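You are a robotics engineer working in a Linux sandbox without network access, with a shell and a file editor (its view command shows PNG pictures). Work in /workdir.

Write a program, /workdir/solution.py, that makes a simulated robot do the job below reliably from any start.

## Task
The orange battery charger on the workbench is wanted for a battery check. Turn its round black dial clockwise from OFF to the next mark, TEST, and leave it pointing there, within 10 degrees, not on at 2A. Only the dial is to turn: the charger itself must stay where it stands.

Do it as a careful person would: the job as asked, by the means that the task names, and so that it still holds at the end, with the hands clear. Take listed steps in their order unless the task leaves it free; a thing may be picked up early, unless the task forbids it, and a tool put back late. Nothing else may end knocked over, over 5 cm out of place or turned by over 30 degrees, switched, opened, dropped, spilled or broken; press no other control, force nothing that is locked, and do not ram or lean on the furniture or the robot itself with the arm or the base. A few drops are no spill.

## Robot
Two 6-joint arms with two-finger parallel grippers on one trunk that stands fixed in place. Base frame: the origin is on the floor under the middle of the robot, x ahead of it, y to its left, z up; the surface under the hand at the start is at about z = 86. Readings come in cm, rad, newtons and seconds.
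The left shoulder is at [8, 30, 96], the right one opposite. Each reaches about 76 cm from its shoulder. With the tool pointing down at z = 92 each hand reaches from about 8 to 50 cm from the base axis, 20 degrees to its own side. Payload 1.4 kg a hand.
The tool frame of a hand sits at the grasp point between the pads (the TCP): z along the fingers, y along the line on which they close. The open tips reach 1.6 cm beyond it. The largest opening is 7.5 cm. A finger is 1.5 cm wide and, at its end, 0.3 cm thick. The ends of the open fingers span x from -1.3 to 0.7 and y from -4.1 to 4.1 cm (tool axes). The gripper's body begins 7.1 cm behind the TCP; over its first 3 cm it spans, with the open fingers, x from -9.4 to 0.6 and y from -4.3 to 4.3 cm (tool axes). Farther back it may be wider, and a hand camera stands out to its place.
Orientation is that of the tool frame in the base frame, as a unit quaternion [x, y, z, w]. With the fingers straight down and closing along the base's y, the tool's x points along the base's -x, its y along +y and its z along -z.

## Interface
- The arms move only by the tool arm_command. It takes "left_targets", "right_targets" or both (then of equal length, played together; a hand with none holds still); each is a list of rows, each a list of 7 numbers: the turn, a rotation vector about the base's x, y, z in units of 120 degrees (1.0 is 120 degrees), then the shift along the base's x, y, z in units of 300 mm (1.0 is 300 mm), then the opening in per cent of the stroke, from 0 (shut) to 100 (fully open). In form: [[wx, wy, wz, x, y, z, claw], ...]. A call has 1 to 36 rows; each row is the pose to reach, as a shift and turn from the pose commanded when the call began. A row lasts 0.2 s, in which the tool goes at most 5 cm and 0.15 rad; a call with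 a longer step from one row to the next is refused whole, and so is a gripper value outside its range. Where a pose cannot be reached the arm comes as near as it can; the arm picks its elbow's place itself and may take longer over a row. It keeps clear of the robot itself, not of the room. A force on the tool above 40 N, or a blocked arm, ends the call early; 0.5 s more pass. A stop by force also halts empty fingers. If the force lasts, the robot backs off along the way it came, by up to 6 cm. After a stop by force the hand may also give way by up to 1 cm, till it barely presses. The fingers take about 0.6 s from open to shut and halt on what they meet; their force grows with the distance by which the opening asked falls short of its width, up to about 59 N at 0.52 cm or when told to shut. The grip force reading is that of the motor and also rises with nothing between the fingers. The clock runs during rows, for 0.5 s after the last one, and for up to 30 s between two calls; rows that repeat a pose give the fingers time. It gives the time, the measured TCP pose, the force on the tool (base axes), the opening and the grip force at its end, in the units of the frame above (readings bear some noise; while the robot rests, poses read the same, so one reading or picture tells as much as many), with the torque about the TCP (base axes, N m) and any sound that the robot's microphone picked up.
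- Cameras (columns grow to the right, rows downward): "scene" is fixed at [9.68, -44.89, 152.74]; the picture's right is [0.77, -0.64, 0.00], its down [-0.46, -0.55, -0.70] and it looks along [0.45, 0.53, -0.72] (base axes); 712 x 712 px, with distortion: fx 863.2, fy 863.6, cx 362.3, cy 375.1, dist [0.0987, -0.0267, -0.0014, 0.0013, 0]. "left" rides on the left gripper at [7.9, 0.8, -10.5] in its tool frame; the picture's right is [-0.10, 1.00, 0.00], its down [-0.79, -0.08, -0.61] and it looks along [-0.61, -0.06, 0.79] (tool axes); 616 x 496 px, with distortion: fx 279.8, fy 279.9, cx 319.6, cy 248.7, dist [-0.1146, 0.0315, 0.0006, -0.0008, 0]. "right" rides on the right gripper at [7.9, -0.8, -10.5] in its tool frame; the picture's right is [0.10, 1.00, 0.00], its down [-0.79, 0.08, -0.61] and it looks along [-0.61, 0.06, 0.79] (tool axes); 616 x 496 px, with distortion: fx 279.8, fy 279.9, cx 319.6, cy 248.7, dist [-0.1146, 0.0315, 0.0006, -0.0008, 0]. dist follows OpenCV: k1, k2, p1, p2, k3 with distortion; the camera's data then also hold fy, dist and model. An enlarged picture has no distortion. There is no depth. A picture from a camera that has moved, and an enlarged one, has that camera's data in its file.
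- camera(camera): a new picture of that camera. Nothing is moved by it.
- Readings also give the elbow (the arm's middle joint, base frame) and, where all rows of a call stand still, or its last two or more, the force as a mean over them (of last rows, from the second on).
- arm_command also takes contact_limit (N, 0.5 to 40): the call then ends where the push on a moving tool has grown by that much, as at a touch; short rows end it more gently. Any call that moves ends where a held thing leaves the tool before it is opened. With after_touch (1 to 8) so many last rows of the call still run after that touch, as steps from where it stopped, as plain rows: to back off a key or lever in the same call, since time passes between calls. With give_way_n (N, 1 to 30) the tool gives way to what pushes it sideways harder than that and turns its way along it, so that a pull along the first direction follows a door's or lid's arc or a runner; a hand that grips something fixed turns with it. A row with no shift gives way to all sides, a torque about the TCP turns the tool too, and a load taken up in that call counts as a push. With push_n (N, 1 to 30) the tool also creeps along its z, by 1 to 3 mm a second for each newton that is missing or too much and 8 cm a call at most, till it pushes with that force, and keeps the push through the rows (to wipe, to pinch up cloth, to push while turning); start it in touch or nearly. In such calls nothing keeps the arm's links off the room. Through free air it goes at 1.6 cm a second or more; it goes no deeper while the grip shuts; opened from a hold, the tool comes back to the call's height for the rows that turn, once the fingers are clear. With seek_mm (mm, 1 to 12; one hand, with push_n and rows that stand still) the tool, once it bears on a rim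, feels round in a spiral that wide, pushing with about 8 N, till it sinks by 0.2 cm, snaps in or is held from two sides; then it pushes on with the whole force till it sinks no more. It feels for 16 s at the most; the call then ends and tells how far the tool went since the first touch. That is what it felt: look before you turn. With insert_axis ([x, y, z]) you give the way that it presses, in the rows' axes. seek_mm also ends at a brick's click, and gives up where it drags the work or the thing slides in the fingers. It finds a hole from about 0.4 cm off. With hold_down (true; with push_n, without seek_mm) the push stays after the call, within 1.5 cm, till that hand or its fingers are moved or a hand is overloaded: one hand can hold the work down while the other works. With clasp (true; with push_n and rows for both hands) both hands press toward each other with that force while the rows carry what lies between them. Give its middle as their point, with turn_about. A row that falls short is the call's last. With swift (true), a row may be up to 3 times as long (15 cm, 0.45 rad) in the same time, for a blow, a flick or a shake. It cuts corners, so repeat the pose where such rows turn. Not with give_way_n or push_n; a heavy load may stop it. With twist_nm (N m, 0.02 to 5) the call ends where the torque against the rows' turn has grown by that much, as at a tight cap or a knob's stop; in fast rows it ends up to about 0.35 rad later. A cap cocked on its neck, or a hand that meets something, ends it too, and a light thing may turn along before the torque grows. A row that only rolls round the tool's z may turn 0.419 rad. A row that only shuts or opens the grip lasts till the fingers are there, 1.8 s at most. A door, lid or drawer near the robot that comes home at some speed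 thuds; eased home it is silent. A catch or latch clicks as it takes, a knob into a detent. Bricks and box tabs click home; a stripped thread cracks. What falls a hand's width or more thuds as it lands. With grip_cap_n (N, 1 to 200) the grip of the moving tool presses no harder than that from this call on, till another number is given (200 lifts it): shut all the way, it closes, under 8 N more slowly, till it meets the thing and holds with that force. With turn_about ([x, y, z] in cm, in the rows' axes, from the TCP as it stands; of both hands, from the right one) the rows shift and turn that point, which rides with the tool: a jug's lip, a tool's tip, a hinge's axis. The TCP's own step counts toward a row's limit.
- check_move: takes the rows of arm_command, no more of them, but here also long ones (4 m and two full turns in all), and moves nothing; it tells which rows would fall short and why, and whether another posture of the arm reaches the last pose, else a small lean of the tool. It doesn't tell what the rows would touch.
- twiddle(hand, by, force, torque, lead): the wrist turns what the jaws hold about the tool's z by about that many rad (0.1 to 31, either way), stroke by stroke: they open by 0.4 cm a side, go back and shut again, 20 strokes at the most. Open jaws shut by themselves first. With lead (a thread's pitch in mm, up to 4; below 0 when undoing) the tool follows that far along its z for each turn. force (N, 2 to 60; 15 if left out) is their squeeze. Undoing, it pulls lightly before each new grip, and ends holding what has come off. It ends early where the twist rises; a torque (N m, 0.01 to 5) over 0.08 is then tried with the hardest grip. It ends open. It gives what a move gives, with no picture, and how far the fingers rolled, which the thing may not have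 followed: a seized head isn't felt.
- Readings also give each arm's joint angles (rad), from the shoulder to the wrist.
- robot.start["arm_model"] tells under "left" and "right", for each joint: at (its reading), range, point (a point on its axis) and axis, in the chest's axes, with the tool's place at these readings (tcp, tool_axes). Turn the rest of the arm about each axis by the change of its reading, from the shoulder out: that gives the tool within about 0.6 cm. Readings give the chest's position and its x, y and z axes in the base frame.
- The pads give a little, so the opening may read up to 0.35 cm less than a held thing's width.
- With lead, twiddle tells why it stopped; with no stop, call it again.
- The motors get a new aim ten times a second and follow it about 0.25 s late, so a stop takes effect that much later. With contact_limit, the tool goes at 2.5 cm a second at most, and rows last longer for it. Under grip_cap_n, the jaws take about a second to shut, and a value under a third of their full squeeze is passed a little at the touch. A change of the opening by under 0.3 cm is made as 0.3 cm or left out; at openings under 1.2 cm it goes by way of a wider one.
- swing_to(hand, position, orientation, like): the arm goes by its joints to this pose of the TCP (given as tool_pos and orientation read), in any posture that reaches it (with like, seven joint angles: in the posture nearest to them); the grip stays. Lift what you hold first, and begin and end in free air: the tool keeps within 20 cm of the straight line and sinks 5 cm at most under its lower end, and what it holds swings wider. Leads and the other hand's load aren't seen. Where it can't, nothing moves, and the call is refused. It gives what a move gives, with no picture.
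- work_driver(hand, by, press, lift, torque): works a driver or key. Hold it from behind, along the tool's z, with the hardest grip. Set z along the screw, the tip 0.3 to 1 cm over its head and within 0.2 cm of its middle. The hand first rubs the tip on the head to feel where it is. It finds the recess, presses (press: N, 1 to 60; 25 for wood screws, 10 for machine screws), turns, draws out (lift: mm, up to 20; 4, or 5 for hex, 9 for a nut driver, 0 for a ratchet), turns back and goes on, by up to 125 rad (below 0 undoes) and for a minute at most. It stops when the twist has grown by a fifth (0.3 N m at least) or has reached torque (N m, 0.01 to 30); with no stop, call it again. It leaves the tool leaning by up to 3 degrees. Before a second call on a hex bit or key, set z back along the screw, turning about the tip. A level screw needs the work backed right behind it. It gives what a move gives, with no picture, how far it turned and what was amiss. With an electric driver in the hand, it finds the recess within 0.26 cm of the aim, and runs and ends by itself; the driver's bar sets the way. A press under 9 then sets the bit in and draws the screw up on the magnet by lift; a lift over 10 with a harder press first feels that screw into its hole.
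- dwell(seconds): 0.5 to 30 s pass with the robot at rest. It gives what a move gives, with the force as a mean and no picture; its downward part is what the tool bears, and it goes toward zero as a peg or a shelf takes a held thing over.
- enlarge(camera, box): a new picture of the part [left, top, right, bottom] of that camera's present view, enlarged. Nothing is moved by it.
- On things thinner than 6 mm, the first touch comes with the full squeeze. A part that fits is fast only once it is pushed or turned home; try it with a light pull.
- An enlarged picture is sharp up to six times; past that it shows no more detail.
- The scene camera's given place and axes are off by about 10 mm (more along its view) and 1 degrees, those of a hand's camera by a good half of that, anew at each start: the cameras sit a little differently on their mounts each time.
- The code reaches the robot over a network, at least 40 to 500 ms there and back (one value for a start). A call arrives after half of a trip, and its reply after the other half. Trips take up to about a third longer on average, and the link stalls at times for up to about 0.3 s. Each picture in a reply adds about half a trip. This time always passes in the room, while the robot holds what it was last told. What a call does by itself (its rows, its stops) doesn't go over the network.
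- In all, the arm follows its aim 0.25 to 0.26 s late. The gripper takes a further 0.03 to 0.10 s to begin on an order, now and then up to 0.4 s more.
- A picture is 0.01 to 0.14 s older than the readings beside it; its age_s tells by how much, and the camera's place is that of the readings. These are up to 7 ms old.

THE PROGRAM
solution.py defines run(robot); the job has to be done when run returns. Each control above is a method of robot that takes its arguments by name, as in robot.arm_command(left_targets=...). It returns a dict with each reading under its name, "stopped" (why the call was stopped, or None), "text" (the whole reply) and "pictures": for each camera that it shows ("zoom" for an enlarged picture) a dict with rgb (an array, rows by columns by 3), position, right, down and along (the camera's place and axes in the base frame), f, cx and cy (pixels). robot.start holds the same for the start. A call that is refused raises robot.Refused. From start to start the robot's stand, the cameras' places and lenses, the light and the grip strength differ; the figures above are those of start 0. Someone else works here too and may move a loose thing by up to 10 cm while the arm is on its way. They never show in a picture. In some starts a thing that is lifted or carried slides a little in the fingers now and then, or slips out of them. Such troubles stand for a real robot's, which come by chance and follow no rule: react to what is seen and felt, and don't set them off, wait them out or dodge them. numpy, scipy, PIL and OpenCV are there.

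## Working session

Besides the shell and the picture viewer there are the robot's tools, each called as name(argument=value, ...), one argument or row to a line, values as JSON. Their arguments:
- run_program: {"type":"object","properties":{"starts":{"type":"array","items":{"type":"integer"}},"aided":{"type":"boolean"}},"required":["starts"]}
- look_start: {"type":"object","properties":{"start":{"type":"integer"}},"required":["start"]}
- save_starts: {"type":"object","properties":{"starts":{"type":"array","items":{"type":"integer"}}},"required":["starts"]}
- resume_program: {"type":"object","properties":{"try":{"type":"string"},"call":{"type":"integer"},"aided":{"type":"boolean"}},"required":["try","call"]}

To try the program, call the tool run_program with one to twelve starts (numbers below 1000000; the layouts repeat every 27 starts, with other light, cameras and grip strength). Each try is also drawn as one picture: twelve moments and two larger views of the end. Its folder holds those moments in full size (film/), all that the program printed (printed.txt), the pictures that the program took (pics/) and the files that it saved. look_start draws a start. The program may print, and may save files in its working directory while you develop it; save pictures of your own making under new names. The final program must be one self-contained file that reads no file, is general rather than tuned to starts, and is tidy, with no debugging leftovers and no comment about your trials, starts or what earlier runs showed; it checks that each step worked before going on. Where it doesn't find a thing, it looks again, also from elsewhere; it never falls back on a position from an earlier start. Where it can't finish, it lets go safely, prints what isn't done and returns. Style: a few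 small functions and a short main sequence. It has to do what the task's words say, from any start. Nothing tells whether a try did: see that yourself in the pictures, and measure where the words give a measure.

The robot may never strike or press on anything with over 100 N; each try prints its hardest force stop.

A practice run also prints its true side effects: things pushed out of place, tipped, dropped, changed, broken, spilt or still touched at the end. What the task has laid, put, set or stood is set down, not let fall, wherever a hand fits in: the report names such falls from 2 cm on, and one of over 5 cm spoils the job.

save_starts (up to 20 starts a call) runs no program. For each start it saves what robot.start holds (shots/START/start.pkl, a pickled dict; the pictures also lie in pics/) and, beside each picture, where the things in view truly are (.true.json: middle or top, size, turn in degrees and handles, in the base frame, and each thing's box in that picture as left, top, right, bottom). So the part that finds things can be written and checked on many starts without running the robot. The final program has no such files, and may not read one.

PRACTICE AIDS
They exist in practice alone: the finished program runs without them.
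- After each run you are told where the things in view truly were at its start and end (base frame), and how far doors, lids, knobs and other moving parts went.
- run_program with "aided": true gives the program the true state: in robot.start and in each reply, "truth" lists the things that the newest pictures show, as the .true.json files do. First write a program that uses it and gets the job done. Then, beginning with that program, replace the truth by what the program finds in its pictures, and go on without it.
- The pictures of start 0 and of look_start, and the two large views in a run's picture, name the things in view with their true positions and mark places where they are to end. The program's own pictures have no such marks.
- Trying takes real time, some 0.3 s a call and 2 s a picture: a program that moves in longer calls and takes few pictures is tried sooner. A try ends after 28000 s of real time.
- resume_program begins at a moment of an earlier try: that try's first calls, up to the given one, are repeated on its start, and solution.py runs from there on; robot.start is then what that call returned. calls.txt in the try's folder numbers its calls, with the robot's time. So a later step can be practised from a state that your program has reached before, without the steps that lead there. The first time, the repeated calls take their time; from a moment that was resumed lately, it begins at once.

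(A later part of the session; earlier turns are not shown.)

View /tmp/g.jpg

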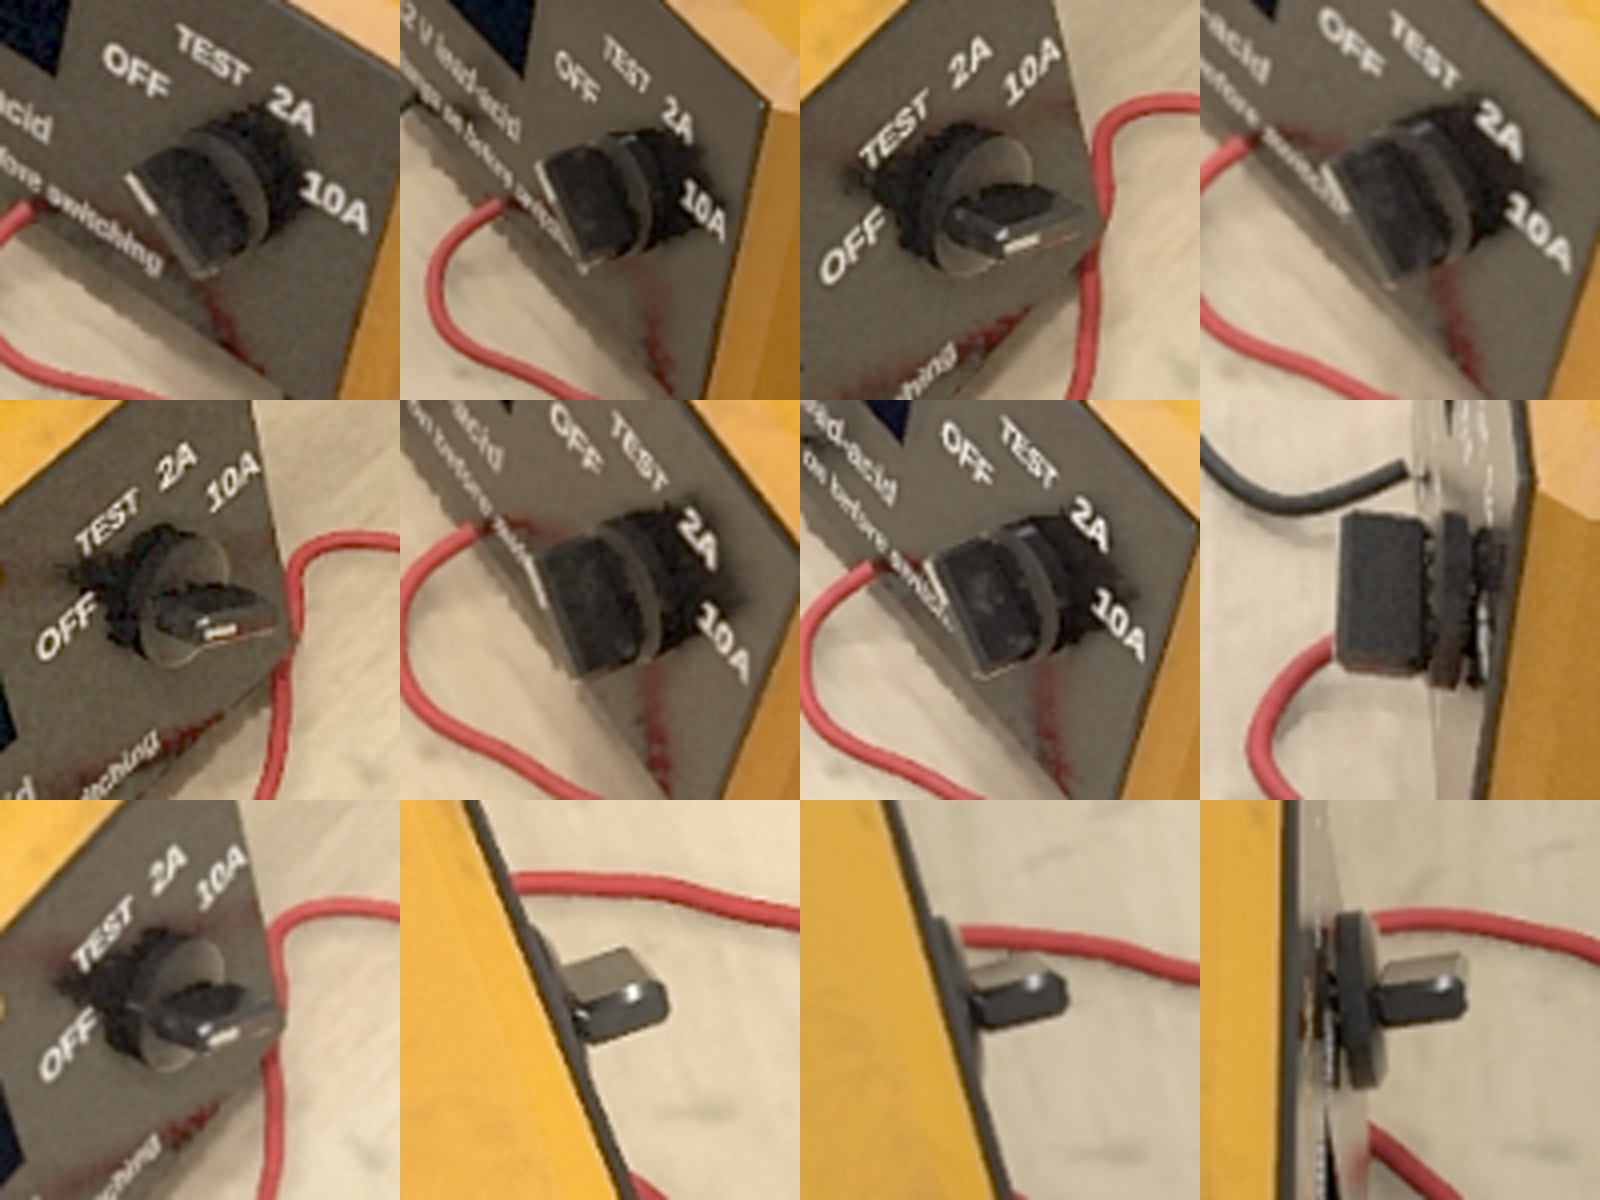

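```bash
cd /workdir && python3 -c "
import pickle,json,numpy as np,cv2
for i in range(27):
    seen={}
    for c in ['scene','left','right']:
        t=json.load(open(f'shots/{i}/pics/000_{c}.true.json'))
        for x in t['things']: seen[x['name']]=x
    print(i, seen.get('battery charger'))
    if i in(2,3,23):
        for k,v in seen.items(): print('    ',k,v.get('centre'),v.get('size'),v.get('foot_top_z'))
for i in range(27):
    s=pickle.load(open(f'shots/{i}/start.pkl','rb'))
    p=s['pictures']['right'];print(i,p['position'],p['along'],p['f'],p['fy'],p['cx'],p['cy'],p['dist'],p['rgb'].shape, s['pictures']['scene']['rgb'].shape, s['pictures']['scene']['model'])
"
```

```text
0 None
1 {'name': 'battery charger', 'centre': [75.9, 10.0, 95.2], 'size': [21.6, 15.2, 18.4], 'yaw': -90.0, 'tilt': 0, 'foot_top_z': [86.0, 104.4], 'box': [487, 423, 649, 517]}
2 None
     charger dial [67.3, -0.1, 92.9] None None
     black charger clamp [49.0, 28.6, 86.9] [9.9, 4.2, 1.7] [86.0, 87.7]
     red charger clamp [51.0, -13.4, 86.9] [9.9, 4.2, 1.7] [86.0, 87.7]
     black charger lead [60.2, 27.1, 86.4] None None
     right workbench drawer [56.1, -35.5, 73.5] None None
     yellow bolt tub [62.0, -38.0, 88.8] [9.2, 9.0, 5.5] [86.0, 91.5]
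     brake fluid test pen [63.5, 28.4, 87.0] [15.2, 2.0, 2.0] [86.0, 88.0]
     test pen key [63.5, 34.5, 88.0] None None
     relay tester key [65.8, 46.0, 89.0] None None
     bench vice jaw [30.5, -60.0, 93.0] None None
     brass hose union [71.0, 24.1, 87.2] [5.8, 2.4, 2.4] [86.0, 88.4]
     relay tester [69.0, 46.0, 87.9] [8.0, 13.5, 3.9] [86.0, 89.9]
     red charger lead [63.8, -4.4, 86.4] None None
     breather valve [75.0, 32.1, 87.2] [5.8, 2.4, 2.4] [86.0, 88.4]
     car battery [75.0, -38.0, 97.0] [23.8, 12.9, 22.0] [86.0, 108.0]
     fuse tester key [65.8, 58.0, 89.0] None None
3 None
     charger dial [72.3, -5.1, 92.9] None None
     black charger clamp [54.0, 23.6, 86.9] [9.9, 4.2, 1.7] [86.0, 87.7]
     red charger clamp [56.0, -18.4, 86.9] [9.9, 4.2, 1.7] [86.0, 87.7]
     black charger lead [65.2, 22.1, 86.4] None None
     right workbench drawer [61.1, -40.5, 73.5] None None
     test pen key [68.5, 29.5, 88.0] None None
     brake fluid test pen [68.5, 23.4, 87.0] [15.2, 2.0, 2.0] [86.0, 88.0]
     yellow bolt tub [67.0, -43.0, 88.8] [9.2, 9.0, 5.5] [86.0, 91.5]
     relay tester key [70.8, 41.0, 89.0] None None
     red charger lead [68.8, -9.4, 86.4] None None
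     relay tester [74.0, 41.0, 87.9] [8.0, 13.5, 3.9] [86.0, 89.9]
     brass hose union [76.0, 19.1, 87.2] [5.8, 2.4, 2.4] [86.0, 88.4]
     fuse tester key [70.8, 53.0, 89.0] None None
     breather valve [80.0, 27.1, 87.2] [5.8, 2.4, 2.4] [86.0, 88.4]
     fuse tester [74.0, 53.0, 87.9] [8.0, 13.5, 3.9] [86.0, 89.9]
     car battery [80.0, -43.0, 97.0] [23.8, 12.9, 22.0] [86.0, 108.0]
4 None
5 None
6 None
7 None
8 None
9 None
10 None
11 None
12 None
13 None
14 None
15 None
16 None
17 {'name': 'battery charger', 'centre': [75.9, 5.0, 95.2], 'size': [21.6, 15.2, 18.4], 'yaw': -90.0, 'tilt': 0, 'foot_top_z': [86.0, 104.4], 'box': [445, 412, 649, 517]}
18 None
19 None
20 None
21 None
22 None
23 None
     charger dial [67.3, -0.1, 92.9] None None
     black charger clamp [49.0, 28.6, 86.9] [9.9, 4.2, 1.7] [86.0, 87.7]
     red charger clamp [51.0, -13.4, 86.9] [9.9, 4.2, 1.7] [86.0, 87.7]
     black charger lead [60.2, 27.1, 86.4] None None
     right workbench drawer [56.1, -35.5, 73.5] None None
     yellow bolt tub [62.0, -38.0, 88.8] [9.2, 9.0, 5.5] [86.0, 91.5]
     brake fluid test pen [63.5, 28.4, 87.0] [15.2, 2.0, 2.0] [86.0, 88.0]
     middle workbench drawer [56.1, 15.0, 73.5] None None
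     relay tester key [65.8, 46.0, 89.0] None None
     bench vice jaw [30.5, -60.0, 93.0] None None
     brass hose union [71.0, 24.1, 87.2] [5.8, 2.4, 2.4] [86.0, 88.4]
     relay tester [69.0, 46.0, 87.9] [8.0, 13.5, 3.9] [86.0, 89.9]
     bench vice screw bar [23.0, -60.0, 90.6] None None
     red charger lead [63.8, -4.4, 86.4] None None
     breather valve [75.0, 32.1, 87.2] [5.8, 2.4, 2.4] [86.0, 88.4]
     car battery [75.0, -38.0, 97.0] [23.8, 12.9, 22.0] [86.0, 108.0]
24 None
25 None
26 None
0 [ 31.95 -30.96  99.1 ] [ 0.6156  0.0552 -0.7861] 279.8 279.9 319.6 248.7 [-0.1146  0.0315  0.0006 -0.0008  0.    ] (496, 616, 3) (712, 712, 3) radial
1 [ 31.72 -31.05  99.17] [ 0.6022  0.055  -0.7964] 279.8 279.9 319.6 248.7 [-0.1146  0.0315  0.0006 -0.0008  0.    ] (496, 616, 3) (712, 712, 3) radial
2 [ 31.7  -30.71  99.07] [ 0.6111  0.0597 -0.7893] 279.8 279.9 319.6 248.7 [-0.1146  0.0315  0.0006 -0.0008  0.    ] (496, 616, 3) (712, 712, 3) radial
3 [ 31.93 -30.64  99.06] [ 0.6152  0.071  -0.7852] 279.8 279.9 319.6 248.7 [-0.1146  0.0315  0.0006 -0.0008  0.    ] (496, 616, 3) (712, 712, 3) radial
4 [ 31.86 -30.68  99.04] [ 0.6105  0.0583 -0.7898] 279.8 279.9 319.6 248.7 [-0.1146  0.0315  0.0006 -0.0008  0.    ] (496, 616, 3) (712, 712, 3) radial
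5 [ 31.53 -30.89  99.17] [ 0.6002  0.0568 -0.7978] 279.8 279.9 319.6 248.7 [-0.1146  0.0315  0.0006 -0.0008  0.    ] (496, 616, 3) (712, 712, 3) radial
6 [ 31.84 -30.66  99.05] [ 0.6127  0.0588 -0.7881] 279.8 279.9 319.6 248.7 [-0.1146  0.0315  0.0006 -0.0008  0.    ] (496, 616, 3) (712, 712, 3) radial
7 [ 31.9  -30.9   99.08] [ 0.6131  0.0527 -0.7882] 279.8 279.9 319.6 248.7 [-0.1146  0.0315  0.0006 -0.0008  0.    ] (496, 616, 3) (712, 712, 3) radial
8 [ 31.77 -30.8   99.01] [ 0.6118  0.0591 -0.7888] 279.8 279.9 319.6 248.7 [-0.1146  0.0315  0.0006 -0.0008  0.    ] (496, 616, 3) (712, 712, 3) radial
9 [ 31.94 -30.8   99.03] [ 0.6129  0.0616 -0.7878] 279.8 279.9 319.6 248.7 [-0.1146  0.0315  0.0006 -0.0008  0.    ] (496, 616, 3) (712, 712, 3) radial
10 [ 31.87 -30.85  99.02] [ 0.6123  0.0594 -0.7883] 279.8 279.9 319.6 248.7 [-0.1146  0.0315  0.0006 -0.0008  0.    ] (496, 616, 3) (712, 712, 3) radial
11 [ 31.73 -30.65  98.92] [ 0.6143  0.0602 -0.7868] 279.8 279.9 319.6 248.7 [-0.1146  0.0315  0.0006 -0.0008  0.    ] (496, 616, 3) (712, 712, 3) radial
12 [ 31.88 -30.93  99.07] [ 0.6111  0.0543 -0.7897] 279.8 279.9 319.6 248.7 [-0.1146  0.0315  0.0006 -0.0008  0.    ] (496, 616, 3) (712, 712, 3) radial
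13 [ 31.95 -31.02  99.05] [ 0.6153  0.0564 -0.7863] 279.8 279.9 319.6 248.7 [-0.1146  0.0315  0.0006 -0.0008  0.    ] (496, 616, 3) (712, 712, 3) radial
14 [ 31.89 -30.85  99.05] [ 0.6149  0.0637 -0.786 ] 279.8 279.9 319.6 248.7 [-0.1146  0.0315  0.0006 -0.0008  0.    ] (496, 616, 3) (712, 712, 3) radial
15 [ 31.91 -30.75  99.02] [ 0.6113  0.0594 -0.7891] 279.8 279.9 319.6 248.7 [-0.1146  0.0315  0.0006 -0.0008  0.    ] (496, 616, 3) (712, 712, 3) radial
16 [ 31.97 -30.74  99.01] [ 0.6158  0.0602 -0.7856] 279.8 279.9 319.6 248.7 [-0.1146  0.0315  0.0006 -0.0008  0.    ] (496, 616, 3) (712, 712, 3) radial
17 [ 31.82 -30.9   99.05] [ 0.6086  0.0606 -0.7911] 279.8 279.9 319.6 248.7 [-0.1146  0.0315  0.0006 -0.0008  0.    ] (496, 616, 3) (712, 712, 3) radial
18 [ 31.94 -30.74  99.04] [ 0.6102  0.0597 -0.79  ] 279.8 279.9 319.6 248.7 [-0.1146  0.0315  0.0006 -0.0008  0.    ] (496, 616, 3) (712, 712, 3) radial
19 [ 31.51 -30.79  99.18] [ 0.6007  0.0589 -0.7973] 279.8 279.9 319.6 248.7 [-0.1146  0.0315  0.0006 -0.0008  0.    ] (496, 616, 3) (712, 712, 3) radial
20 [ 31.63 -30.84  99.17] [ 0.6028  0.0668 -0.7951] 279.8 279.9 319.6 248.7 [-0.1146  0.0315  0.0006 -0.0008  0.    ] (496, 616, 3) (712, 712, 3) radial
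21 [ 31.67 -30.87  99.08] [ 0.6122  0.0656 -0.788 ] 279.8 279.9 319.6 248.7 [-0.1146  0.0315  0.0006 -0.0008  0.    ] (496, 616, 3) (712, 712, 3) radial
22 [ 31.81 -30.86  99.05] [ 0.6147  0.0586 -0.7866] 279.8 279.9 319.6 248.7 [-0.1146  0.0315  0.0006 -0.0008  0.    ] (496, 616, 3) (712, 712, 3) radial
23 [ 31.86 -30.8   99.1 ] [ 0.6108  0.0645 -0.7892] 279.8 279.9 319.6 248.7 [-0.1146  0.0315  0.0006 -0.0008  0.    ] (496, 616, 3) (712, 712, 3) radial
24 [ 31.67 -30.76  99.04] [ 0.6079  0.0612 -0.7917] 279.8 279.9 319.6 248.7 [-0.1146  0.0315  0.0006 -0.0008  0.    ] (496, 616, 3) (712, 712, 3) radial
25 [ 31.79 -30.8   99.04] [ 0.6136  0.0629 -0.7871] 279.8 279.9 319.6 248.7 [-0.1146  0.0315  0.0006 -0.0008  0.    ] (496, 616, 3) (712, 712, 3) radial
26 [ 31.87 -30.67  99.02] [ 0.6179  0.0618 -0.7839] 279.8 279.9 319.6 248.7 [-0.1146  0.0315  0.0006 -0.0008  0.    ] (496, 616, 3) (712, 712, 3) radial
```

```bash
mkdir -p /workdir/dev && cd /workdir/dev && cat > kin.py <<'EOF'
import pickle, numpy as np
from scipy.spatial.transform import Rotation as Rot
from scipy.optimize import least_squares
S=pickle.load(open('/workdir/shots/0/start.pkl','rb'))
def fk(hand,q,S=S,pts=False):
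    m=S['arm_model'][hand]
    R=np.eye(3);t=np.zeros(3);P=[]
    for i in range(7):
        a=np.array(m['axis'][i]);p=np.array(m['point'][i])
        P.append(R@p+t+[0,0,96])
        if np.linalg.norm(a)<.5: continue
        Ri=Rot.from_rotvec(a/np.linalg.norm(a)*(q[i]-m['at'][i])).as_matrix()
        t=R@(p-Ri@p)+t; R=R@Ri
    out=(R@np.array(m['tcp'])+t+[0,0,96], R@np.array(m['tool_axes']).T)
    return out+(np.array(P),) if pts else out
idx=[0,1,3,4,5,6]
def ik(hand,p,R,q0=None,n=1):
    m=S['arm_model'][hand];rg=np.array(m['range'])[idx]
    best=None
    for k in range(n):
        x0=np.array(q0 if q0 is not None else m['at'])[idx] if k==0 else np.random.uniform(rg[:,0],rg[:,1])
        def full(x):
            q=np.zeros(7);q[idx]=x;return q
        def f(x):
            pp,RR=fk(hand,full(x));return np.r_[pp-p,20*Rot.from_matrix(RR@R.T).as_rotvec()]
        r=least_squares(f,np.clip(x0,rg[:,0]+1e-3,rg[:,1]-1e-3),bounds=(rg[:,0],rg[:,1]))
        if best is None or r.cost<best[1]: best=(full(r.x),r.cost)
        if r.cost<1e-6:break
    return best[0],np.sqrt(2*best[1])
def grip_R(ang,tilt,flip=False,side=0):
    # ang: pointer angle clockwise from up seen from robot; tool x opposite to the pointer
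    R0=np.array([[0,0,-1.],[0,1,0],[1,0,0]]).T
    if flip: R0=R0@Rot.from_euler('z',180,degrees=True).as_matrix()
    return (Rot.from_euler('x',ang,degrees=True)*Rot.from_euler('y',tilt,degrees=True)*Rot.from_euler('z',side,degrees=True)).as_matrix()@R0
if __name__=='__main__':
    np.set_printoptions(precision=2,suppress=True,linewidth=200)
    for d in [(71.5,-5.1,92.9),(66.5,4.9,92.9),(66.5,0,92.9),(76,0,92.9)]:
      for hand in ['left','right']:
        for tilt in [15,25,35]:
          for ang in [-60,-20]:
            R=grip_R(ang,tilt)
            q,e=ik(hand,np.array(d),R)
            cam=np.array(d)+R@[7.9,0.8 if hand=='left' else -0.8,-10.5]
            print(d,hand,tilt,ang,q,round(e,2),'cam',cam)
EOF
python3 kin.py
```

```text
(71.5, -5.1, 92.9) left 15 -60 [ 0.5   1.18  0.    0.95 -0.43  1.84  1.1 ] 0.0 cam [59.31 -8.95 89.75]
(71.5, -5.1, 92.9) left 15 -20 [0.57 1.33 0.   0.47 0.06 2.03 0.48] 0.0 cam [59.31 -6.03 88.01]
(71.5, -5.1, 92.9) left 25 -60 [ 0.45  1.19  0.    0.86 -0.27  1.64  1.1 ] 0.0 cam [58.65 -7.06 90.85]
(71.5, -5.1, 92.9) left 25 -20 [0.54 1.39 0.   0.24 0.34 1.91 0.53] 1.25 cam [58.65 -5.28 90.07]
(71.5, -5.1, 92.9) left 35 -60 [ 0.41  1.26  0.    0.64 -0.04  1.44  1.09] 0.0 cam [58.37 -5.09 91.98]
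(71.5, -5.1, 92.9) left 35 -20 [0.51 1.36 0.   0.24 0.45 1.8  0.56] 3.05 cam [58.37 -4.5  92.2 ]
(71.5, -5.1, 92.9) right 15 -60 [ 0.57  1.35  0.    0.6  -0.19  2.36 -0.93] 0.0 cam [59.31 -9.75 91.14]
(71.5, -5.1, 92.9) right 15 -20 [ 0.5   1.12  0.    0.86 -0.12  2.15 -0.2 ] 0.0 cam [59.31 -7.53 88.56]
(71.5, -5.1, 92.9) right 25 -60 [ 0.58  1.49  0.    0.24  0.14  2.46 -0.84] 1.66 cam [58.65 -7.86 92.23]
(71.5, -5.1, 92.9) right 25 -20 [ 0.5   1.37  0.    0.24  0.45  2.16 -0.09] 0.45 cam [58.65 -6.78 90.62]
(71.5, -5.1, 92.9) right 35 -60 [ 0.58  1.47  0.    0.24  0.25  2.53 -0.76] 4.1 cam [58.37 -5.89 93.37]
(71.5, -5.1, 92.9) right 35 -20 [ 0.49  1.34  0.    0.24  0.58  2.14 -0.03] 2.88 cam [58.37 -6.01 92.75]
(66.5, 4.9, 92.9) left 15 -60 [ 0.37  0.84  0.    1.63 -0.77  1.71  1.08] 0.0 cam [54.31  1.05 89.75]
(66.5, 4.9, 92.9) left 15 -20 [ 0.45  0.81  0.    1.48 -0.45  1.92  0.45] 0.0 cam [54.31  3.97 88.01]
(66.5, 4.9, 92.9) left 25 -60 [ 0.32  0.83  0.    1.56 -0.61  1.51  1.07] 0.0 cam [53.65  2.94 90.85]
(66.5, 4.9, 92.9) left 25 -20 [ 0.42  0.81  0.    1.32 -0.14  1.81  0.49] 0.0 cam [53.65  4.72 90.07]
(66.5, 4.9, 92.9) left 35 -60 [ 0.27  0.85  0.    1.44 -0.42  1.31  1.05] 0.0 cam [53.37  4.91 91.98]
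(66.5, 4.9, 92.9) left 35 -20 [0.4  0.88 0.   1.07 0.19 1.71 0.5 ] 0.0 cam [53.37  5.5  92.2 ]
(66.5, 4.9, 92.9) right 15 -60 [ 0.75  1.52  0.    0.24  0.    2.5  -0.9 ] 1.07 cam [54.31  0.25 91.14]
(66.5, 4.9, 92.9) right 15 -20 [ 0.69  1.25  0.    0.6   0.06  2.33 -0.12] 0.0 cam [54.31  2.47 88.56]
(66.5, 4.9, 92.9) right 25 -60 [ 0.75  1.5   0.    0.24  0.14  2.57 -0.8 ] 3.42 cam [53.65  2.14 92.23]
(66.5, 4.9, 92.9) right 25 -20 [ 0.68  1.37  0.    0.24  0.46  2.3  -0.01] 1.64 cam [53.65  3.22 90.62]
(66.5, 4.9, 92.9) right 35 -60 [ 0.75  1.48  0.    0.24  0.25  2.63 -0.71] 5.91 cam [53.37  4.11 93.37]
(66.5, 4.9, 92.9) right 35 -20 [0.67 1.34 0.   0.24 0.6  2.25 0.07] 4.01 cam [53.37  3.99 92.75]
(66.5, 0, 92.9) left 15 -60 [ 0.46  0.9   0.    1.51 -0.71  1.8   1.09] 0.0 cam [54.31 -3.85 89.75]
(66.5, 0, 92.9) left 15 -20 [ 0.54  0.89  0.    1.31 -0.36  2.    0.48] 0.0 cam [54.31 -0.93 88.01]
(66.5, 0, 92.9) left 25 -60 [ 0.41  0.89  0.    1.45 -0.55  1.59  1.09] 0.0 cam [53.65 -1.96 90.85]
(66.5, 0, 92.9) left 25 -20 [ 0.51  0.91  0.    1.14 -0.04  1.89  0.53] 0.0 cam [53.65 -0.18 90.07]
(66.5, 0, 92.9) left 35 -60 [ 0.36  0.91  0.    1.34 -0.38  1.39  1.08] 0.0 cam [53.37  0.01 91.98]
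(66.5, 0, 92.9) left 35 -20 [0.48 1.   0.   0.85 0.3  1.77 0.55] 0.0 cam [53.37  0.6  92.2 ]
(66.5, 0, 92.9) right 15 -60 [ 0.69  1.26  0.    0.77 -0.25  2.48 -0.9 ] 0.0 cam [54.31 -4.65 91.14]
(66.5, 0, 92.9) right 15 -20 [ 0.63  1.04  0.    1.02 -0.17  2.26 -0.15] 0.0 cam [54.31 -2.43 88.56]
(66.5, 0, 92.9) right 25 -60 [ 0.69  1.48  0.    0.24  0.23  2.58 -0.76] 1.07 cam [53.65 -2.76 92.23]
(66.5, 0, 92.9) right 25 -20 [ 0.62  1.2   0.    0.55  0.37  2.27 -0.01] 0.0 cam [53.65 -1.68 90.62]
(66.5, 0, 92.9) right 35 -60 [ 0.7   1.46  0.    0.24  0.35  2.64 -0.67] 3.65 cam [53.37 -0.79 93.37]
(66.5, 0, 92.9) right 35 -20 [0.61 1.32 0.   0.24 0.68 2.23 0.07] 2.04 cam [53.37 -0.91 92.75]
(76, 0, 92.9) left 15 -60 [ 0.39  1.3   0.    0.7  -0.3   1.73  1.08] 0.0 cam [63.81 -3.85 89.75]
(76, 0, 92.9) left 15 -20 [0.46 1.45 0.   0.24 0.12 1.92 0.45] 0.88 cam [63.81 -0.93 88.01]
(76, 0, 92.9) left 25 -60 [ 0.35  1.38  0.    0.47 -0.07  1.53  1.08] 0.0 cam [63.15 -1.96 90.85]
(76, 0, 92.9) left 25 -20 [0.43 1.41 0.   0.24 0.27 1.81 0.48] 2.45 cam [63.15 -0.18 90.07]
(76, 0, 92.9) left 35 -60 [0.31 1.47 0.   0.24 0.13 1.36 1.07] 1.16 cam [62.87  0.01 91.98]
(76, 0, 92.9) left 35 -20 [0.41 1.38 0.   0.24 0.39 1.71 0.51] 4.31 cam [62.87  0.6  92.2 ]
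(76, 0, 92.9) right 15 -60 [ 0.58  1.54  0.    0.24 -0.1   2.25 -0.97] 4.56 cam [63.81 -4.65 91.14]
(76, 0, 92.9) right 15 -20 [ 0.53  1.47  0.    0.24  0.08  2.11 -0.22] 3.09 cam [63.81 -2.43 88.56]
(76, 0, 92.9) right 25 -60 [ 0.59  1.52  0.    0.24 -0.    2.34 -0.91] 6.64 cam [63.15 -2.76 92.23]
(76, 0, 92.9) right 25 -20 [ 0.52  1.43  0.    0.24  0.24  2.11 -0.15] 5.08 cam [63.15 -1.68 90.62]
(76, 0, 92.9) right 35 -60 [ 0.6   1.51  0.    0.24  0.09  2.42 -0.85] 8.87 cam [62.87 -0.79 93.37]
(76, 0, 92.9) right 35 -20 [ 0.52  1.39  0.    0.24  0.37  2.1  -0.08] 7.29 cam [62.87 -0.91 92.75]
```

```bash
cd /workdir && cat > dev/common.py <<'EOF'
import pickle
import numpy as np
from scipy.spatial.transform import Rotation as Rot
np.set_printoptions(precision=2, suppress=True, linewidth=200)
LOG = []

def grip_R(ang, tilt, yaw=0):
    R0 = np.array([[0, 0, -1.], [0, 1, 0], [1, 0, 0]]).T
    return Rot.from_euler('z', yaw, degrees=True) * Rot.from_euler('x', ang, degrees=True) * Rot.from_euler('y', tilt, degrees=True) * Rot.from_matrix(R0)

class Arm:
    def __init__(s, robot, hand):
        s.robot, s.hand, s.r, s.claw = robot, hand, robot.start, 100
    @property
    def p(s): return np.array(s.r[s.hand + '_tool_pos'])
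    @property
    def R(s): return Rot.from_quat(s.r[s.hand + '_orientation'])
    def rel(s, d, w, claw=None, step=3.5, astep=0.12, hold=1, tag='', **kw):
        if claw is not None: s.claw = claw
        n = int(max(1, np.ceil(np.linalg.norm(d) / step), np.ceil(np.linalg.norm(w) / astep)))
        rows = [[*(np.array(w) * k / n / np.radians(120)), *(np.array(d) * k / n / 30), s.claw] for k in range(1, n + 1)]
        rows += [rows[-1]] * hold
        s.r = s.robot.arm_command(**{s.hand + '_targets': [[float(v) for v in r] for r in rows]}, **kw)
        h = s.hand
        print(tag, 't', s.r['time_s'], 'p', s.p, 'F', s.r[h + '_ft_force'], 'T', s.r[h + '_wrist_torque'], 'gap', s.r[h + '_finger_gap'], s.r[h + '_grasp_force'], 'q', s.r[h + '_joint angles'], 'stop', s.r['stopped'], list(s.r.get('pictures', {})))
        return s.r
    def go(s, p, R, **kw):
        s.rel(np.array(p) - s.p, (R * s.R.inv()).as_rotvec(), **kw)
        print('    err', s.p - p, np.degrees((s.R * R.inv()).as_rotvec()))

def keep(tag, r):
    LOG.append((tag, r))
    pickle.dump(LOG, open('log.pkl', 'wb'))
    return r
def dial(r):
    return next((t for t in (r['truth']['things'] if isinstance(r['truth'], dict) else r['truth']) if t['name'] == 'charger dial'), None)
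EOF
cat dev/common.py > solution.py && cat >> solution.py <<'EOF'

def run(robot):
    print(type(robot.start['truth']))
    D = np.array(dial(robot.start)['pivot'])
    L, Rr = Arm(robot, 'left'), Arm(robot, 'right')
    L.go(L.p + [0, 0, 14], L.R, tag='up')
    print(L.r['text']); print(L.r.keys())
    L.go([52, 8, 102], grip_R(0, 37), tag='look')
    r = keep('look', robot.camera(camera='left')); print(r['text'], r.keys())
    r = keep('lookzoom', robot.enlarge(camera='left', box=[170, 40, 470, 280])); print(r['text'], {k: v for k, v in r['pictures']['zoom'].items() if k != 'rgb'}, r['pictures']['zoom']['rgb'].shape)
    L.go(D + [-10, 0, 2], grip_R(-60, 25), tag='pre')
    L.go(D + [-10, 0, 2], grip_R(-60, 25), tag='pre')
    keep('pre', robot.camera(camera='left'))
    L.go(D + [-6.5, 0, 0], grip_R(-60, 25), tag='pre2')
    L.go(D + [-6.5, 0, 0], grip_R(-60, 25), tag='pre2')
    keep('pre2', robot.camera(camera='left'))
    keep('pre2zoom', robot.enlarge(camera='left', box=[170, 100, 470, 340]))
    L.rel([0, 0, 0], [0, 0, 0], claw=40, hold=4)
    keep('pre2_40', robot.camera(camera='left'))
    L.rel([0, 0, 0], [0, 0, 0], claw=12, hold=4)
    keep('pre2_12', robot.camera(camera='left'))
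    keep('scene', robot.camera(camera='scene'))
    r = robot.check_move(left_targets=[[0, 0, 0, 0.1, 0, 0, 50], [0, 0, 0, 0.8, 0, 0, 50]]); print(r)
    r = robot.check_move(left_targets=[[0, 0, 0, 0.1, 0, 0, 50]]); print(r)
EOF
```

```text
(no output)
```

run_program(
  starts=[2],
  aided=true,
)

```text
start 2: the program ran to its end; ended at 15 s after 18 calls; force stops 0; side effects: none; picture: runs/003_start2/film.png
truly, at the start (base frame, cm): charger dial middle [67.3, -0.1, 92.9], turned to -60.0 degrees (shut -60.0, open 60.0); black charger clamp middle [49.0, 28.6, 86.9], turned -90.0 degrees; red charger clamp middle [51.0, -13.4, 86.9], turned -90.0 degrees; black charger lead middle [60.2, 27.1, 86.4]; right workbench drawer middle [56.1, -35.5, 73.5], slid to 0.0 (shut 0.0, open 56.5); yellow bolt tub middle [62.0, -38.0, 88.8], turned -90.0 degrees; brake fluid test pen middle [63.5, 28.4, 87.0], turned -90.0 degrees; test pen key middle [63.5, 34.5, 88.0], slid to -0.0 (shut 0.0, open 0.2); relay tester key middle [65.8, 46.0, 89.0], slid to -0.0 (shut 0.0, open 0.2); bench vice jaw middle [30.5, -60.0, 93.0], slid to 0.0 (shut 0.0, open 8.0); brass hose union middle [71.0, 24.1, 87.2], turned -90.0 degrees; relay tester middle [69.0, 46.0, 87.9], turned -90.0 degrees; red charger lead middle [63.8, -4.4, 86.4]; breather valve middle [75.0, 32.1, 87.2], turned -90.0 degrees; car battery middle [75.0, -38.0, 97.0], turned -90.0 degrees; fuse tester key middle [65.8, 58.0, 89.0], slid to -0.0 (shut 0.0, open 0.2)
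truly, at the end (base frame, cm): charger dial middle [67.3, -0.1, 92.9], turned to -60.0 degrees (shut -60.0, open 60.0); red charger lead middle [63.8, -4.4, 86.4]; battery charger middle [75.9, 5.0, 95.2], turned -90.0 degrees; red charger clamp middle [51.0, -13.4, 86.9], turned -90.0 degrees; right workbench drawer middle [56.1, -35.5, 73.5], slid to 0.0 (shut 0.0, open 56.5); yellow bolt tub middle [62.0, -38.0, 88.8], turned -90.0 degrees; middle workbench drawer middle [56.1, 15.0, 73.5], slid to 0.0 (shut 0.0, open 56.5); brass hose union middle [71.0, 24.1, 87.2], turned -90.0 degrees; black charger lead middle [60.2, 27.1, 86.4]; brake fluid test pen middle [63.5, 28.4, 87.0], turned -90.0 degrees; bench vice jaw middle [30.5, -60.0, 93.0], slid to 0.0 (shut 0.0, open 8.0); black charger clamp middle [49.0, 28.6, 86.9], turned -90.0 degrees; bath start key middle [84.7, 25.0, 89.2], slid to -0.0 (shut 0.0, open 0.2); test pen key middle [63.5, 34.5, 88.0], slid to -0.0 (shut 0.0, open 0.2); breather valve middle [75.0, 32.1, 87.2], turned -90.0 degrees; car battery middle [75.0, -38.0, 97.0], turned -90.0 degrees
truly, parts that move: charger dial turns from -60 (shut) to 60 (open) degrees: -60 at the start, -60 to -60 on the way, -60 at the end; right workbench drawer slides from 0 (shut) to 565 (open) mm: 0 at the start, 0 to 0 on the way, 0 at the end; test pen key slides from 0 (shut) to 2 (open) mm: -0 at the start, -0 to -0 on the way, -0 at the end; relay tester key slides from 0 (shut) to 2 (open) mm: -0 at the start, -0 to -0 on the way, -0 at the end; bench vice jaw slides from 0 (shut) to 80 (open) mm: 0 at the start, 0 to 0 on the way, 0 at the end; fuse tester key slides from 0 (shut) to 2 (open) mm: -0 at the start, -0 to -0 on the way, -0 at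 the end; bath start key slides from 0 (shut) to 2 (open) mm: -0 at the start, -0 to -0 on the way, -0 at the end; middle workbench drawer slides from 0 (shut) to 565 (open) mm: 0 at the start, 0 to 0 on the way, 0 at the end
 'centre': [67.3, -0.1, 92.9], 'handles': [[66.5, -0.1, 92.9]], 'moves': 'turns', 'axis': [1.0, 0.0, 0.0], 'pivot': [68.2, -0.1, 92.9], 'now': -60.0, 'shut_open': [-60.0, 60.0]}, {'name': 'red charger lead', 'centre': [63.8, -4.4, 86.4], 'corners': [[71.5, -9.5, 86.3], [68.1, 6.0, 88.1], [53.1, -5.3, 86.4], [52.7, -8.5, 86.8]], 'top_z': 88.1}, {'name': 'battery charger', 'centre': [75.9, 5.0, 95.2], 'size': [21.6, 15.2, 18.4], 'yaw': -90.0, 'tilt': 0, 'foot_top_z': [86.0, 104.4]}, {'name': 'red charger clamp', 'centre': [51.0, -13.4, 86.9], 'size': [9.9, 4.2, 1.7], 'yaw': -90.0, 'tilt': 0, 'foot_top_z': [86.0, 87.7]}, {'name': 'right workbench drawer', 'centre': [56.1, -35.5, 73.5], 'handles': [[31.6, -35.5, 75.8]], 'moves': 'slides', 'axis': [-1.0, 0.0, 0.0], 'now': 0.0, 'shut_open': [0.0, 56.5]}, {'name': 'yellow bolt tub', 'centre': [62.0, -38.0, 88.8], 'size': [9.2, 9.0, 5.5], 'yaw': -90.0, 'tilt': 0, 'foot_top_z': [86.0, 91.5]}, {'name': 'middle workbench drawer', 'centre': [56.1, 15.0, 73.5], 'handles': [[31.6, 15.0, 75.8]], 'moves': 'slides', 'axis': [-1.0, 0.0, 0.0], 'now': 0.0, 'shut_open': [0.0, 56.5]}, {'name': 'brass hose union', 'centre': [71.0, 24.1, 87.2], 'size': [5.8, 2.4, 2.4], 'yaw': -90.0, 'tilt': 0, 'foot_top_z': [86.0, 88.4]}, {'name': 'black charger lead', 'centre': [60.2, 27.1, 86.4], 'corners': [[68.1, 12.0, 88.1], [55.4, 38.3, 86.3], [50.9, 36.2, 86.5], [65.8, 11.9, 86.8]], 'top_z': 88.1}, {'name': 'brake fluid test pen', 'centre': [63.5, 28.4, 87.0], 'size': [15.2, 2.0, 2.0], 'yaw': -90.0, 'tilt': 0, 'foot_top_z': [86.0, 88.0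]}, {'name': 'bench vice jaw', 'centre': [30.5, -60.0, 93.0], 'moves': 'slides', 'axis': [-1.0, 0.0, 0.0], 'now': 0.0, 'shut_open': [0.0, 8.0]}, {'name': 'black charger clamp', 'centre': [49.0, 28.6, 86.9], 'size': [9.9, 4.2, 1.7], 'yaw': -90.0, 'tilt': 0, 'foot_top_z': [86.0, 87.7]}, {'name': 'bath start key', 'centre': [84.7, 25.0, 89.2], 'handles': [[84.5, 25.0, 89.2]], 'moves': 'slides', 'axis': [1.0, 0.0, 0.0], 'now': -0.0, 'shut_open': [0.0, 0.2]}, {'name': 'test pen key', 'centre': [63.5, 34.5, 88.0], 'handles': [[63.5, 34.5, 88.2]], 'moves': 'slides', 'axis': [0.0, 0.0, -1.0], 'now': -0.0, 'shut_open': [0.0, 0.2]}, {'name': 'breather valve', 'centre': [75.0, 32.1, 87.2], 'size': [5.8, 2.4, 2.4], 'yaw': -90.0, 'tilt': 0, 'foot_top_z': [86.0, 88.4]}, {'name': 'car battery', 'centre': [75.0, -38.0, 97.0], 'size': [23.8, 12.9, 22.0], 'yaw': -90.0, 'tilt': 0, 'foot_top_z': [86.0, 108.0]}], 'pictures': {}}
```

```bash
cd /workdir/runs/003_start2 && ls . pics film && cat calls.txt && cut -c1-700 printed.txt
```

```text
.:
calls.txt
film
film.png
log.pkl
pics
printed.txt
solution.py

film:
00_0s.png
01_0s.png
02_7s.png
03_7s.png
04_7s.png
05_12s.png
06_12s.png
07_14s.png
08_14s.png
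09_14s.png
10_15s.png
11_15s.png

pics:
000_left.json
000_left.png
000_right.json
000_right.png
000_scene.json
000_scene.png
003_left.json
003_left.png
004_zoom.json
004_zoom.png
008_left.json
008_left.png
011_left.json
011_left.png
012_zoom.json
012_zoom.png
015_left.json
015_left.png
017_left.json
017_left.png
018_scene.json
018_scene.png
1 1.4 s arm_command
2 3.8 s arm_command
3 3.9 s camera
4 4.0 s enlarge
5 6.7 s arm_command
6 7.7 s arm_command
7 7.7 s camera
8 9.0 s arm_command
9 10.0 s arm_command
10 10.1 s camera
11 10.2 s enlarge
12 12.1 s arm_command
13 12.2 s camera
14 14.0 s arm_command
15 14.1 s camera
16 14.2 s camera
17 14.4 s check_move
18 14.5 s check_move
<class 'list'>
up t 1.4 p [ 39.62  30.35 100.83] F [-3.8, -0.3, -1.0] T [-0.01, -0.04, 0.01] gap 7.49 0.1 q [-0.005, 0.442, 0.0, 1.171, 1.529, 1.58, -0.003] stop None []
    err [-0.08  0.05 -1.75] [ 0.   -0.    0.11]
time_s: 1.4
left_tool_pos: [39.62, 30.35, 100.83]
left_orientation: [-0.001, 1.0, 0.004, 0.0]
left_ft_force: [-3.8, -0.3, -1.0]
left_wrist_torque: [-0.01, -0.04, 0.01]
left_finger_gap: 7.49
left_grasp_force: 0.1
left_joint angles: [-0.005, 0.442, 0.0, 1.171, 1.529, 1.58, -0.003]
left_elbow: [19.31, 30.1, 119.89]
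left hand out of reach, approached as far as the arm can: row 4 (row 4: joint 4 at its end (1 is at the shoulder); short by 1.7 cm and 0.0 rad)
right_tool_pos: [39.75, -29.9, 88.52]
right_orientation: [-0.005, 1.0, -0.003, 0.002]
right_ft_force: [0.6, -0.2, -0.4]
right_wrist_torque: [0.04, 0.01, 0.0]
right_finger_gap: 7.49
right_grasp_force: 0.0
right_joint angles: [0.007, 0.466, 0.0, 1.627, 1.045, 1.578, -0.003]
right_elbow: [19.88, -29.9, 119.6]
left joints allow a turn about the tool's z of: [2.094, -2.094]
chest position: [-0.02, 0.01, 95.99]
chest axes: [[1.0, 0.0, 0.0], [0.0, 1.0, 0.0], [0.0, 0.0, 1.0]]
dict_keys(['stopped', 'text', 'time_s', 'left_tool_pos', 'left_orientation', 'left_ft_force', 'left_wrist_torque', 'left_finger_gap', 'left_grasp_force', 'left_joint angles', 'left_elbow', 'left hand out of reach, approached as far as the arm can', 'right_tool_pos', 'right_orientation', 'right_ft_force', 'right_wrist_torque', 'right_finger_gap', 'right_grasp_force', 'right_joint angles', 'right_elbow', "left joints allow a turn about the tool's z of", 'chest position', 'chest axes', 'truth', 'pictures'])
look t 3.8 p [ 51.87   8.15 103.04] F [-0.1, -0.7, 1.7] T [0.03, 0.03, -0.05] gap 7.49 0.2 q [0.553, 0.328, 0.0, 1.47, 0.487, 1.998, 0.353] stop None []
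    err [-0.13  0.15  1.04] [-0.36 -0.39 -0.31]
taken dict_keys(['stopped', 'text', 'taken', 'truth', 'pictures'])
1.88 times; it has an f, cx and cy of its own {'position': array([ 38.7 ,   8.91, 102.9 ]), 'right': array([0.07, 1.  , 0.07]), 'down': array([-0.02, -0.07,  1.  ]), 'along': array([ 1.  , -0.07,  0.02]), 'f': 526.1, 'cx': 306.2, 'cy': 434.4, 'age_s': 0.029} (500, 616, 3)
pre t 6.7 p [58.42 -0.37 94.72] F [-0.7, -0.2, 2.0] T [0.11, 0.07, 0.06] gap 7.49 0.0 q [0.489, 0.621, 0.0, 1.859, -0.696, 1.674, 1.101] stop None []
    err [ 0.22 -0.27 -0.18] [ 0.45 -0.32 -0.1 ]
pre t 7.7 p [58.12 -0.17 94.09] F [0.6, -1.4, 0.2] T [0.09, 0.02, 0.04] gap 7.49 0.1 q [0.487, 0.623, 0.0, 1.876, -0.702, 1.672, 1.11] stop None []
    err [-0.08 -0.07 -0.81] [ 0.36  0.6  -0.04]
pre2 t 9.0 p [61.58  0.01 93.41] F [-2.1, 0.4, -0.1] T [0.0, -0.02, 0.08] gap 7.49 0.0 q [0.45, 0.737, 0.0, 1.73, -0.691, 1.639, 1.108] stop None []
    err [-0.12  0.11  0.51] [-0.53 -0.45  0.29]
pre2 t 10.0 p [61.71 -0.11 92.91] F [-4.9, 1.3, 0.3] T [-0.08, -0.08, 0.05] gap 7.49 0.0 q [0.45, 0.749, 0.0, 1.717, -0.684, 1.634, 1.108] stop None []
    err [ 0.01 -0.01  0.01] [-0.37  0.03 -0.03]
 t 12.1 p [61.71 -0.12 92.84] F [-4.3, 1.3, 0.1] T [-0.05, 0.03, 0.01] gap 3.0 0.1 q [0.45, 0.75, 0.0, 1.717, -0.684, 1.635, 1.108] stop None []
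 t 14.0 p [61.72 -0.1  92.84] F [-2.8, 0.2, 0.3] T [-0.07, -0.01, 0.02] gap 1.01 0.1 q [0.45, 0.75, 0.0, 1.717, -0.684, 1.635, 1.108] stop None []
{'stopped': None, 'text': 'left hand would fall short: row 2 (row 2: the arm is stretched; short by 9.5 cm and 0.0 rad; no clear posture reaches the last pose from here)', 'left hand would fall short': 'row 2 (row 2: the arm is stretched; short by 9.5 cm and 0.0 rad; no clear posture reaches the last pose from here)', 'truth': [{'name': 'charger dial', 'centre': [67.3, -0.1, 92.9], 'handles': [[66.5, -0.1, 92.9]], 'moves': 'turns', 'axis': [1.0, 0.0, 0.0], 'pivot': [68.2, -0.1, 92.9], 'now': -60.0, 'shut_open': [-60.0, 60.0]}, {'name': 'red charger lead', 'centre': [63.8, -4.4, 86.4], 'corners': [[71.5, -9.5, 86.3], [68.1, 6.0, 88.1], [53.1, -5.3, 86.4], [52.7, -8.5, 86.8]], 'top_z': 88.1}, 
{'stopped': None, 'text': 'every row is in reach', 'every row is in reach': '', 'truth': [{'name': 'charger dial', 'centre': [67.3, -0.1, 92.9], 'handles': [[66.5, -0.1, 92.9]], 'moves': 'turns', 'axis': [1.0, 0.0, 0.0], 'pivot': [68.2, -0.1, 92.9], 'now': -60.0, 'shut_open': [-60.0, 60.0]}, {'name': 'red charger lead', 'centre': [63.8, -4.4, 86.4], 'corners': [[71.5, -9.5, 86.3], [68.1, 6.0, 88.1], [53.1, -5.3, 86.4], [52.7, -8.5, 86.8]], 'top_z': 88.1}, {'name': 'battery charger', 'centre': [75.9, 5.0, 95.2], 'size': [21.6, 15.2, 18.4], 'yaw': -90.0, 'tilt': 0, 'foot_top_z': [86.0, 104.4]}, {'name': 'red charger clamp', 'centre': [51.0, -13.4, 86.9], 'size': [9.9, 4.2, 1.7], 'yaw': -90.0, 
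```

View /workdir/runs/003_start2/film.png

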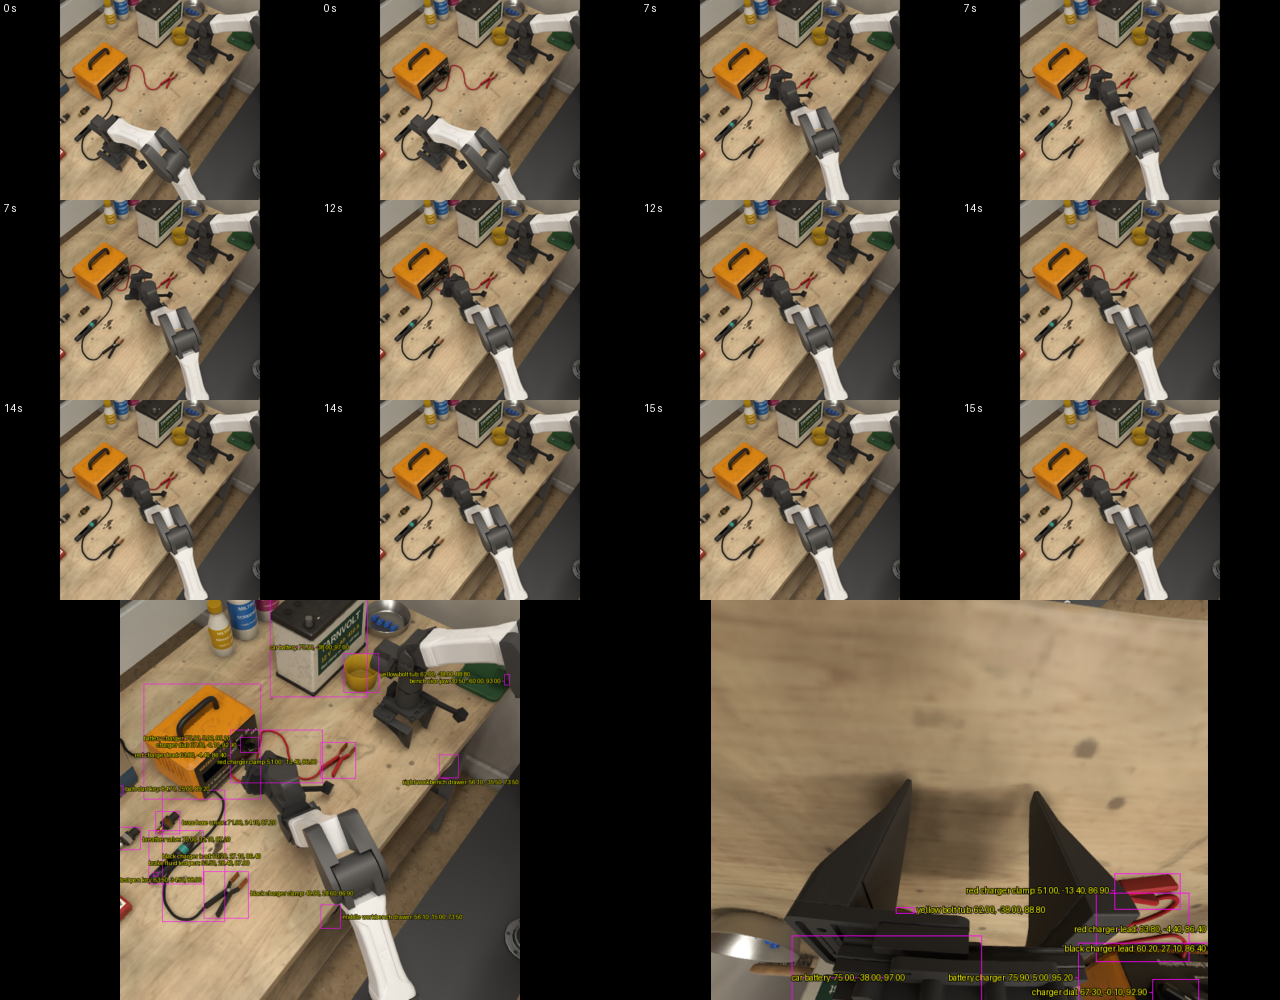

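```bash
cd /workdir/runs/003_start2/pics && python3 -c "
import cv2,numpy as np
f=['003_left','004_zoom','008_left','011_left','012_zoom','015_left','017_left']
ims=[cv2.imread(x+'.png')[:496,:616] for x in f]
ims=[cv2.copyMakeBorder(i,0,496-i.shape[0],0,616-i.shape[1],0) for i in ims]
ims+= [np.zeros_like(ims[0])]*2
cv2.imwrite('/tmp/g.png',np.vstack([np.hstack(ims[r*3:r*3+3]) for r in range(3)]))
"; cat 012_zoom.json
```

```text
{"position": [48.81, -2.22, 90.86], "right": [0.0416, 0.5696, -0.8209], "down": [-0.2195, 0.8067, 0.5486], "along": [0.9747, 0.1573, 0.1587], "f": 539.2, "cx": 306.5, "cy": 311.2, "age_s": 0.054}
```

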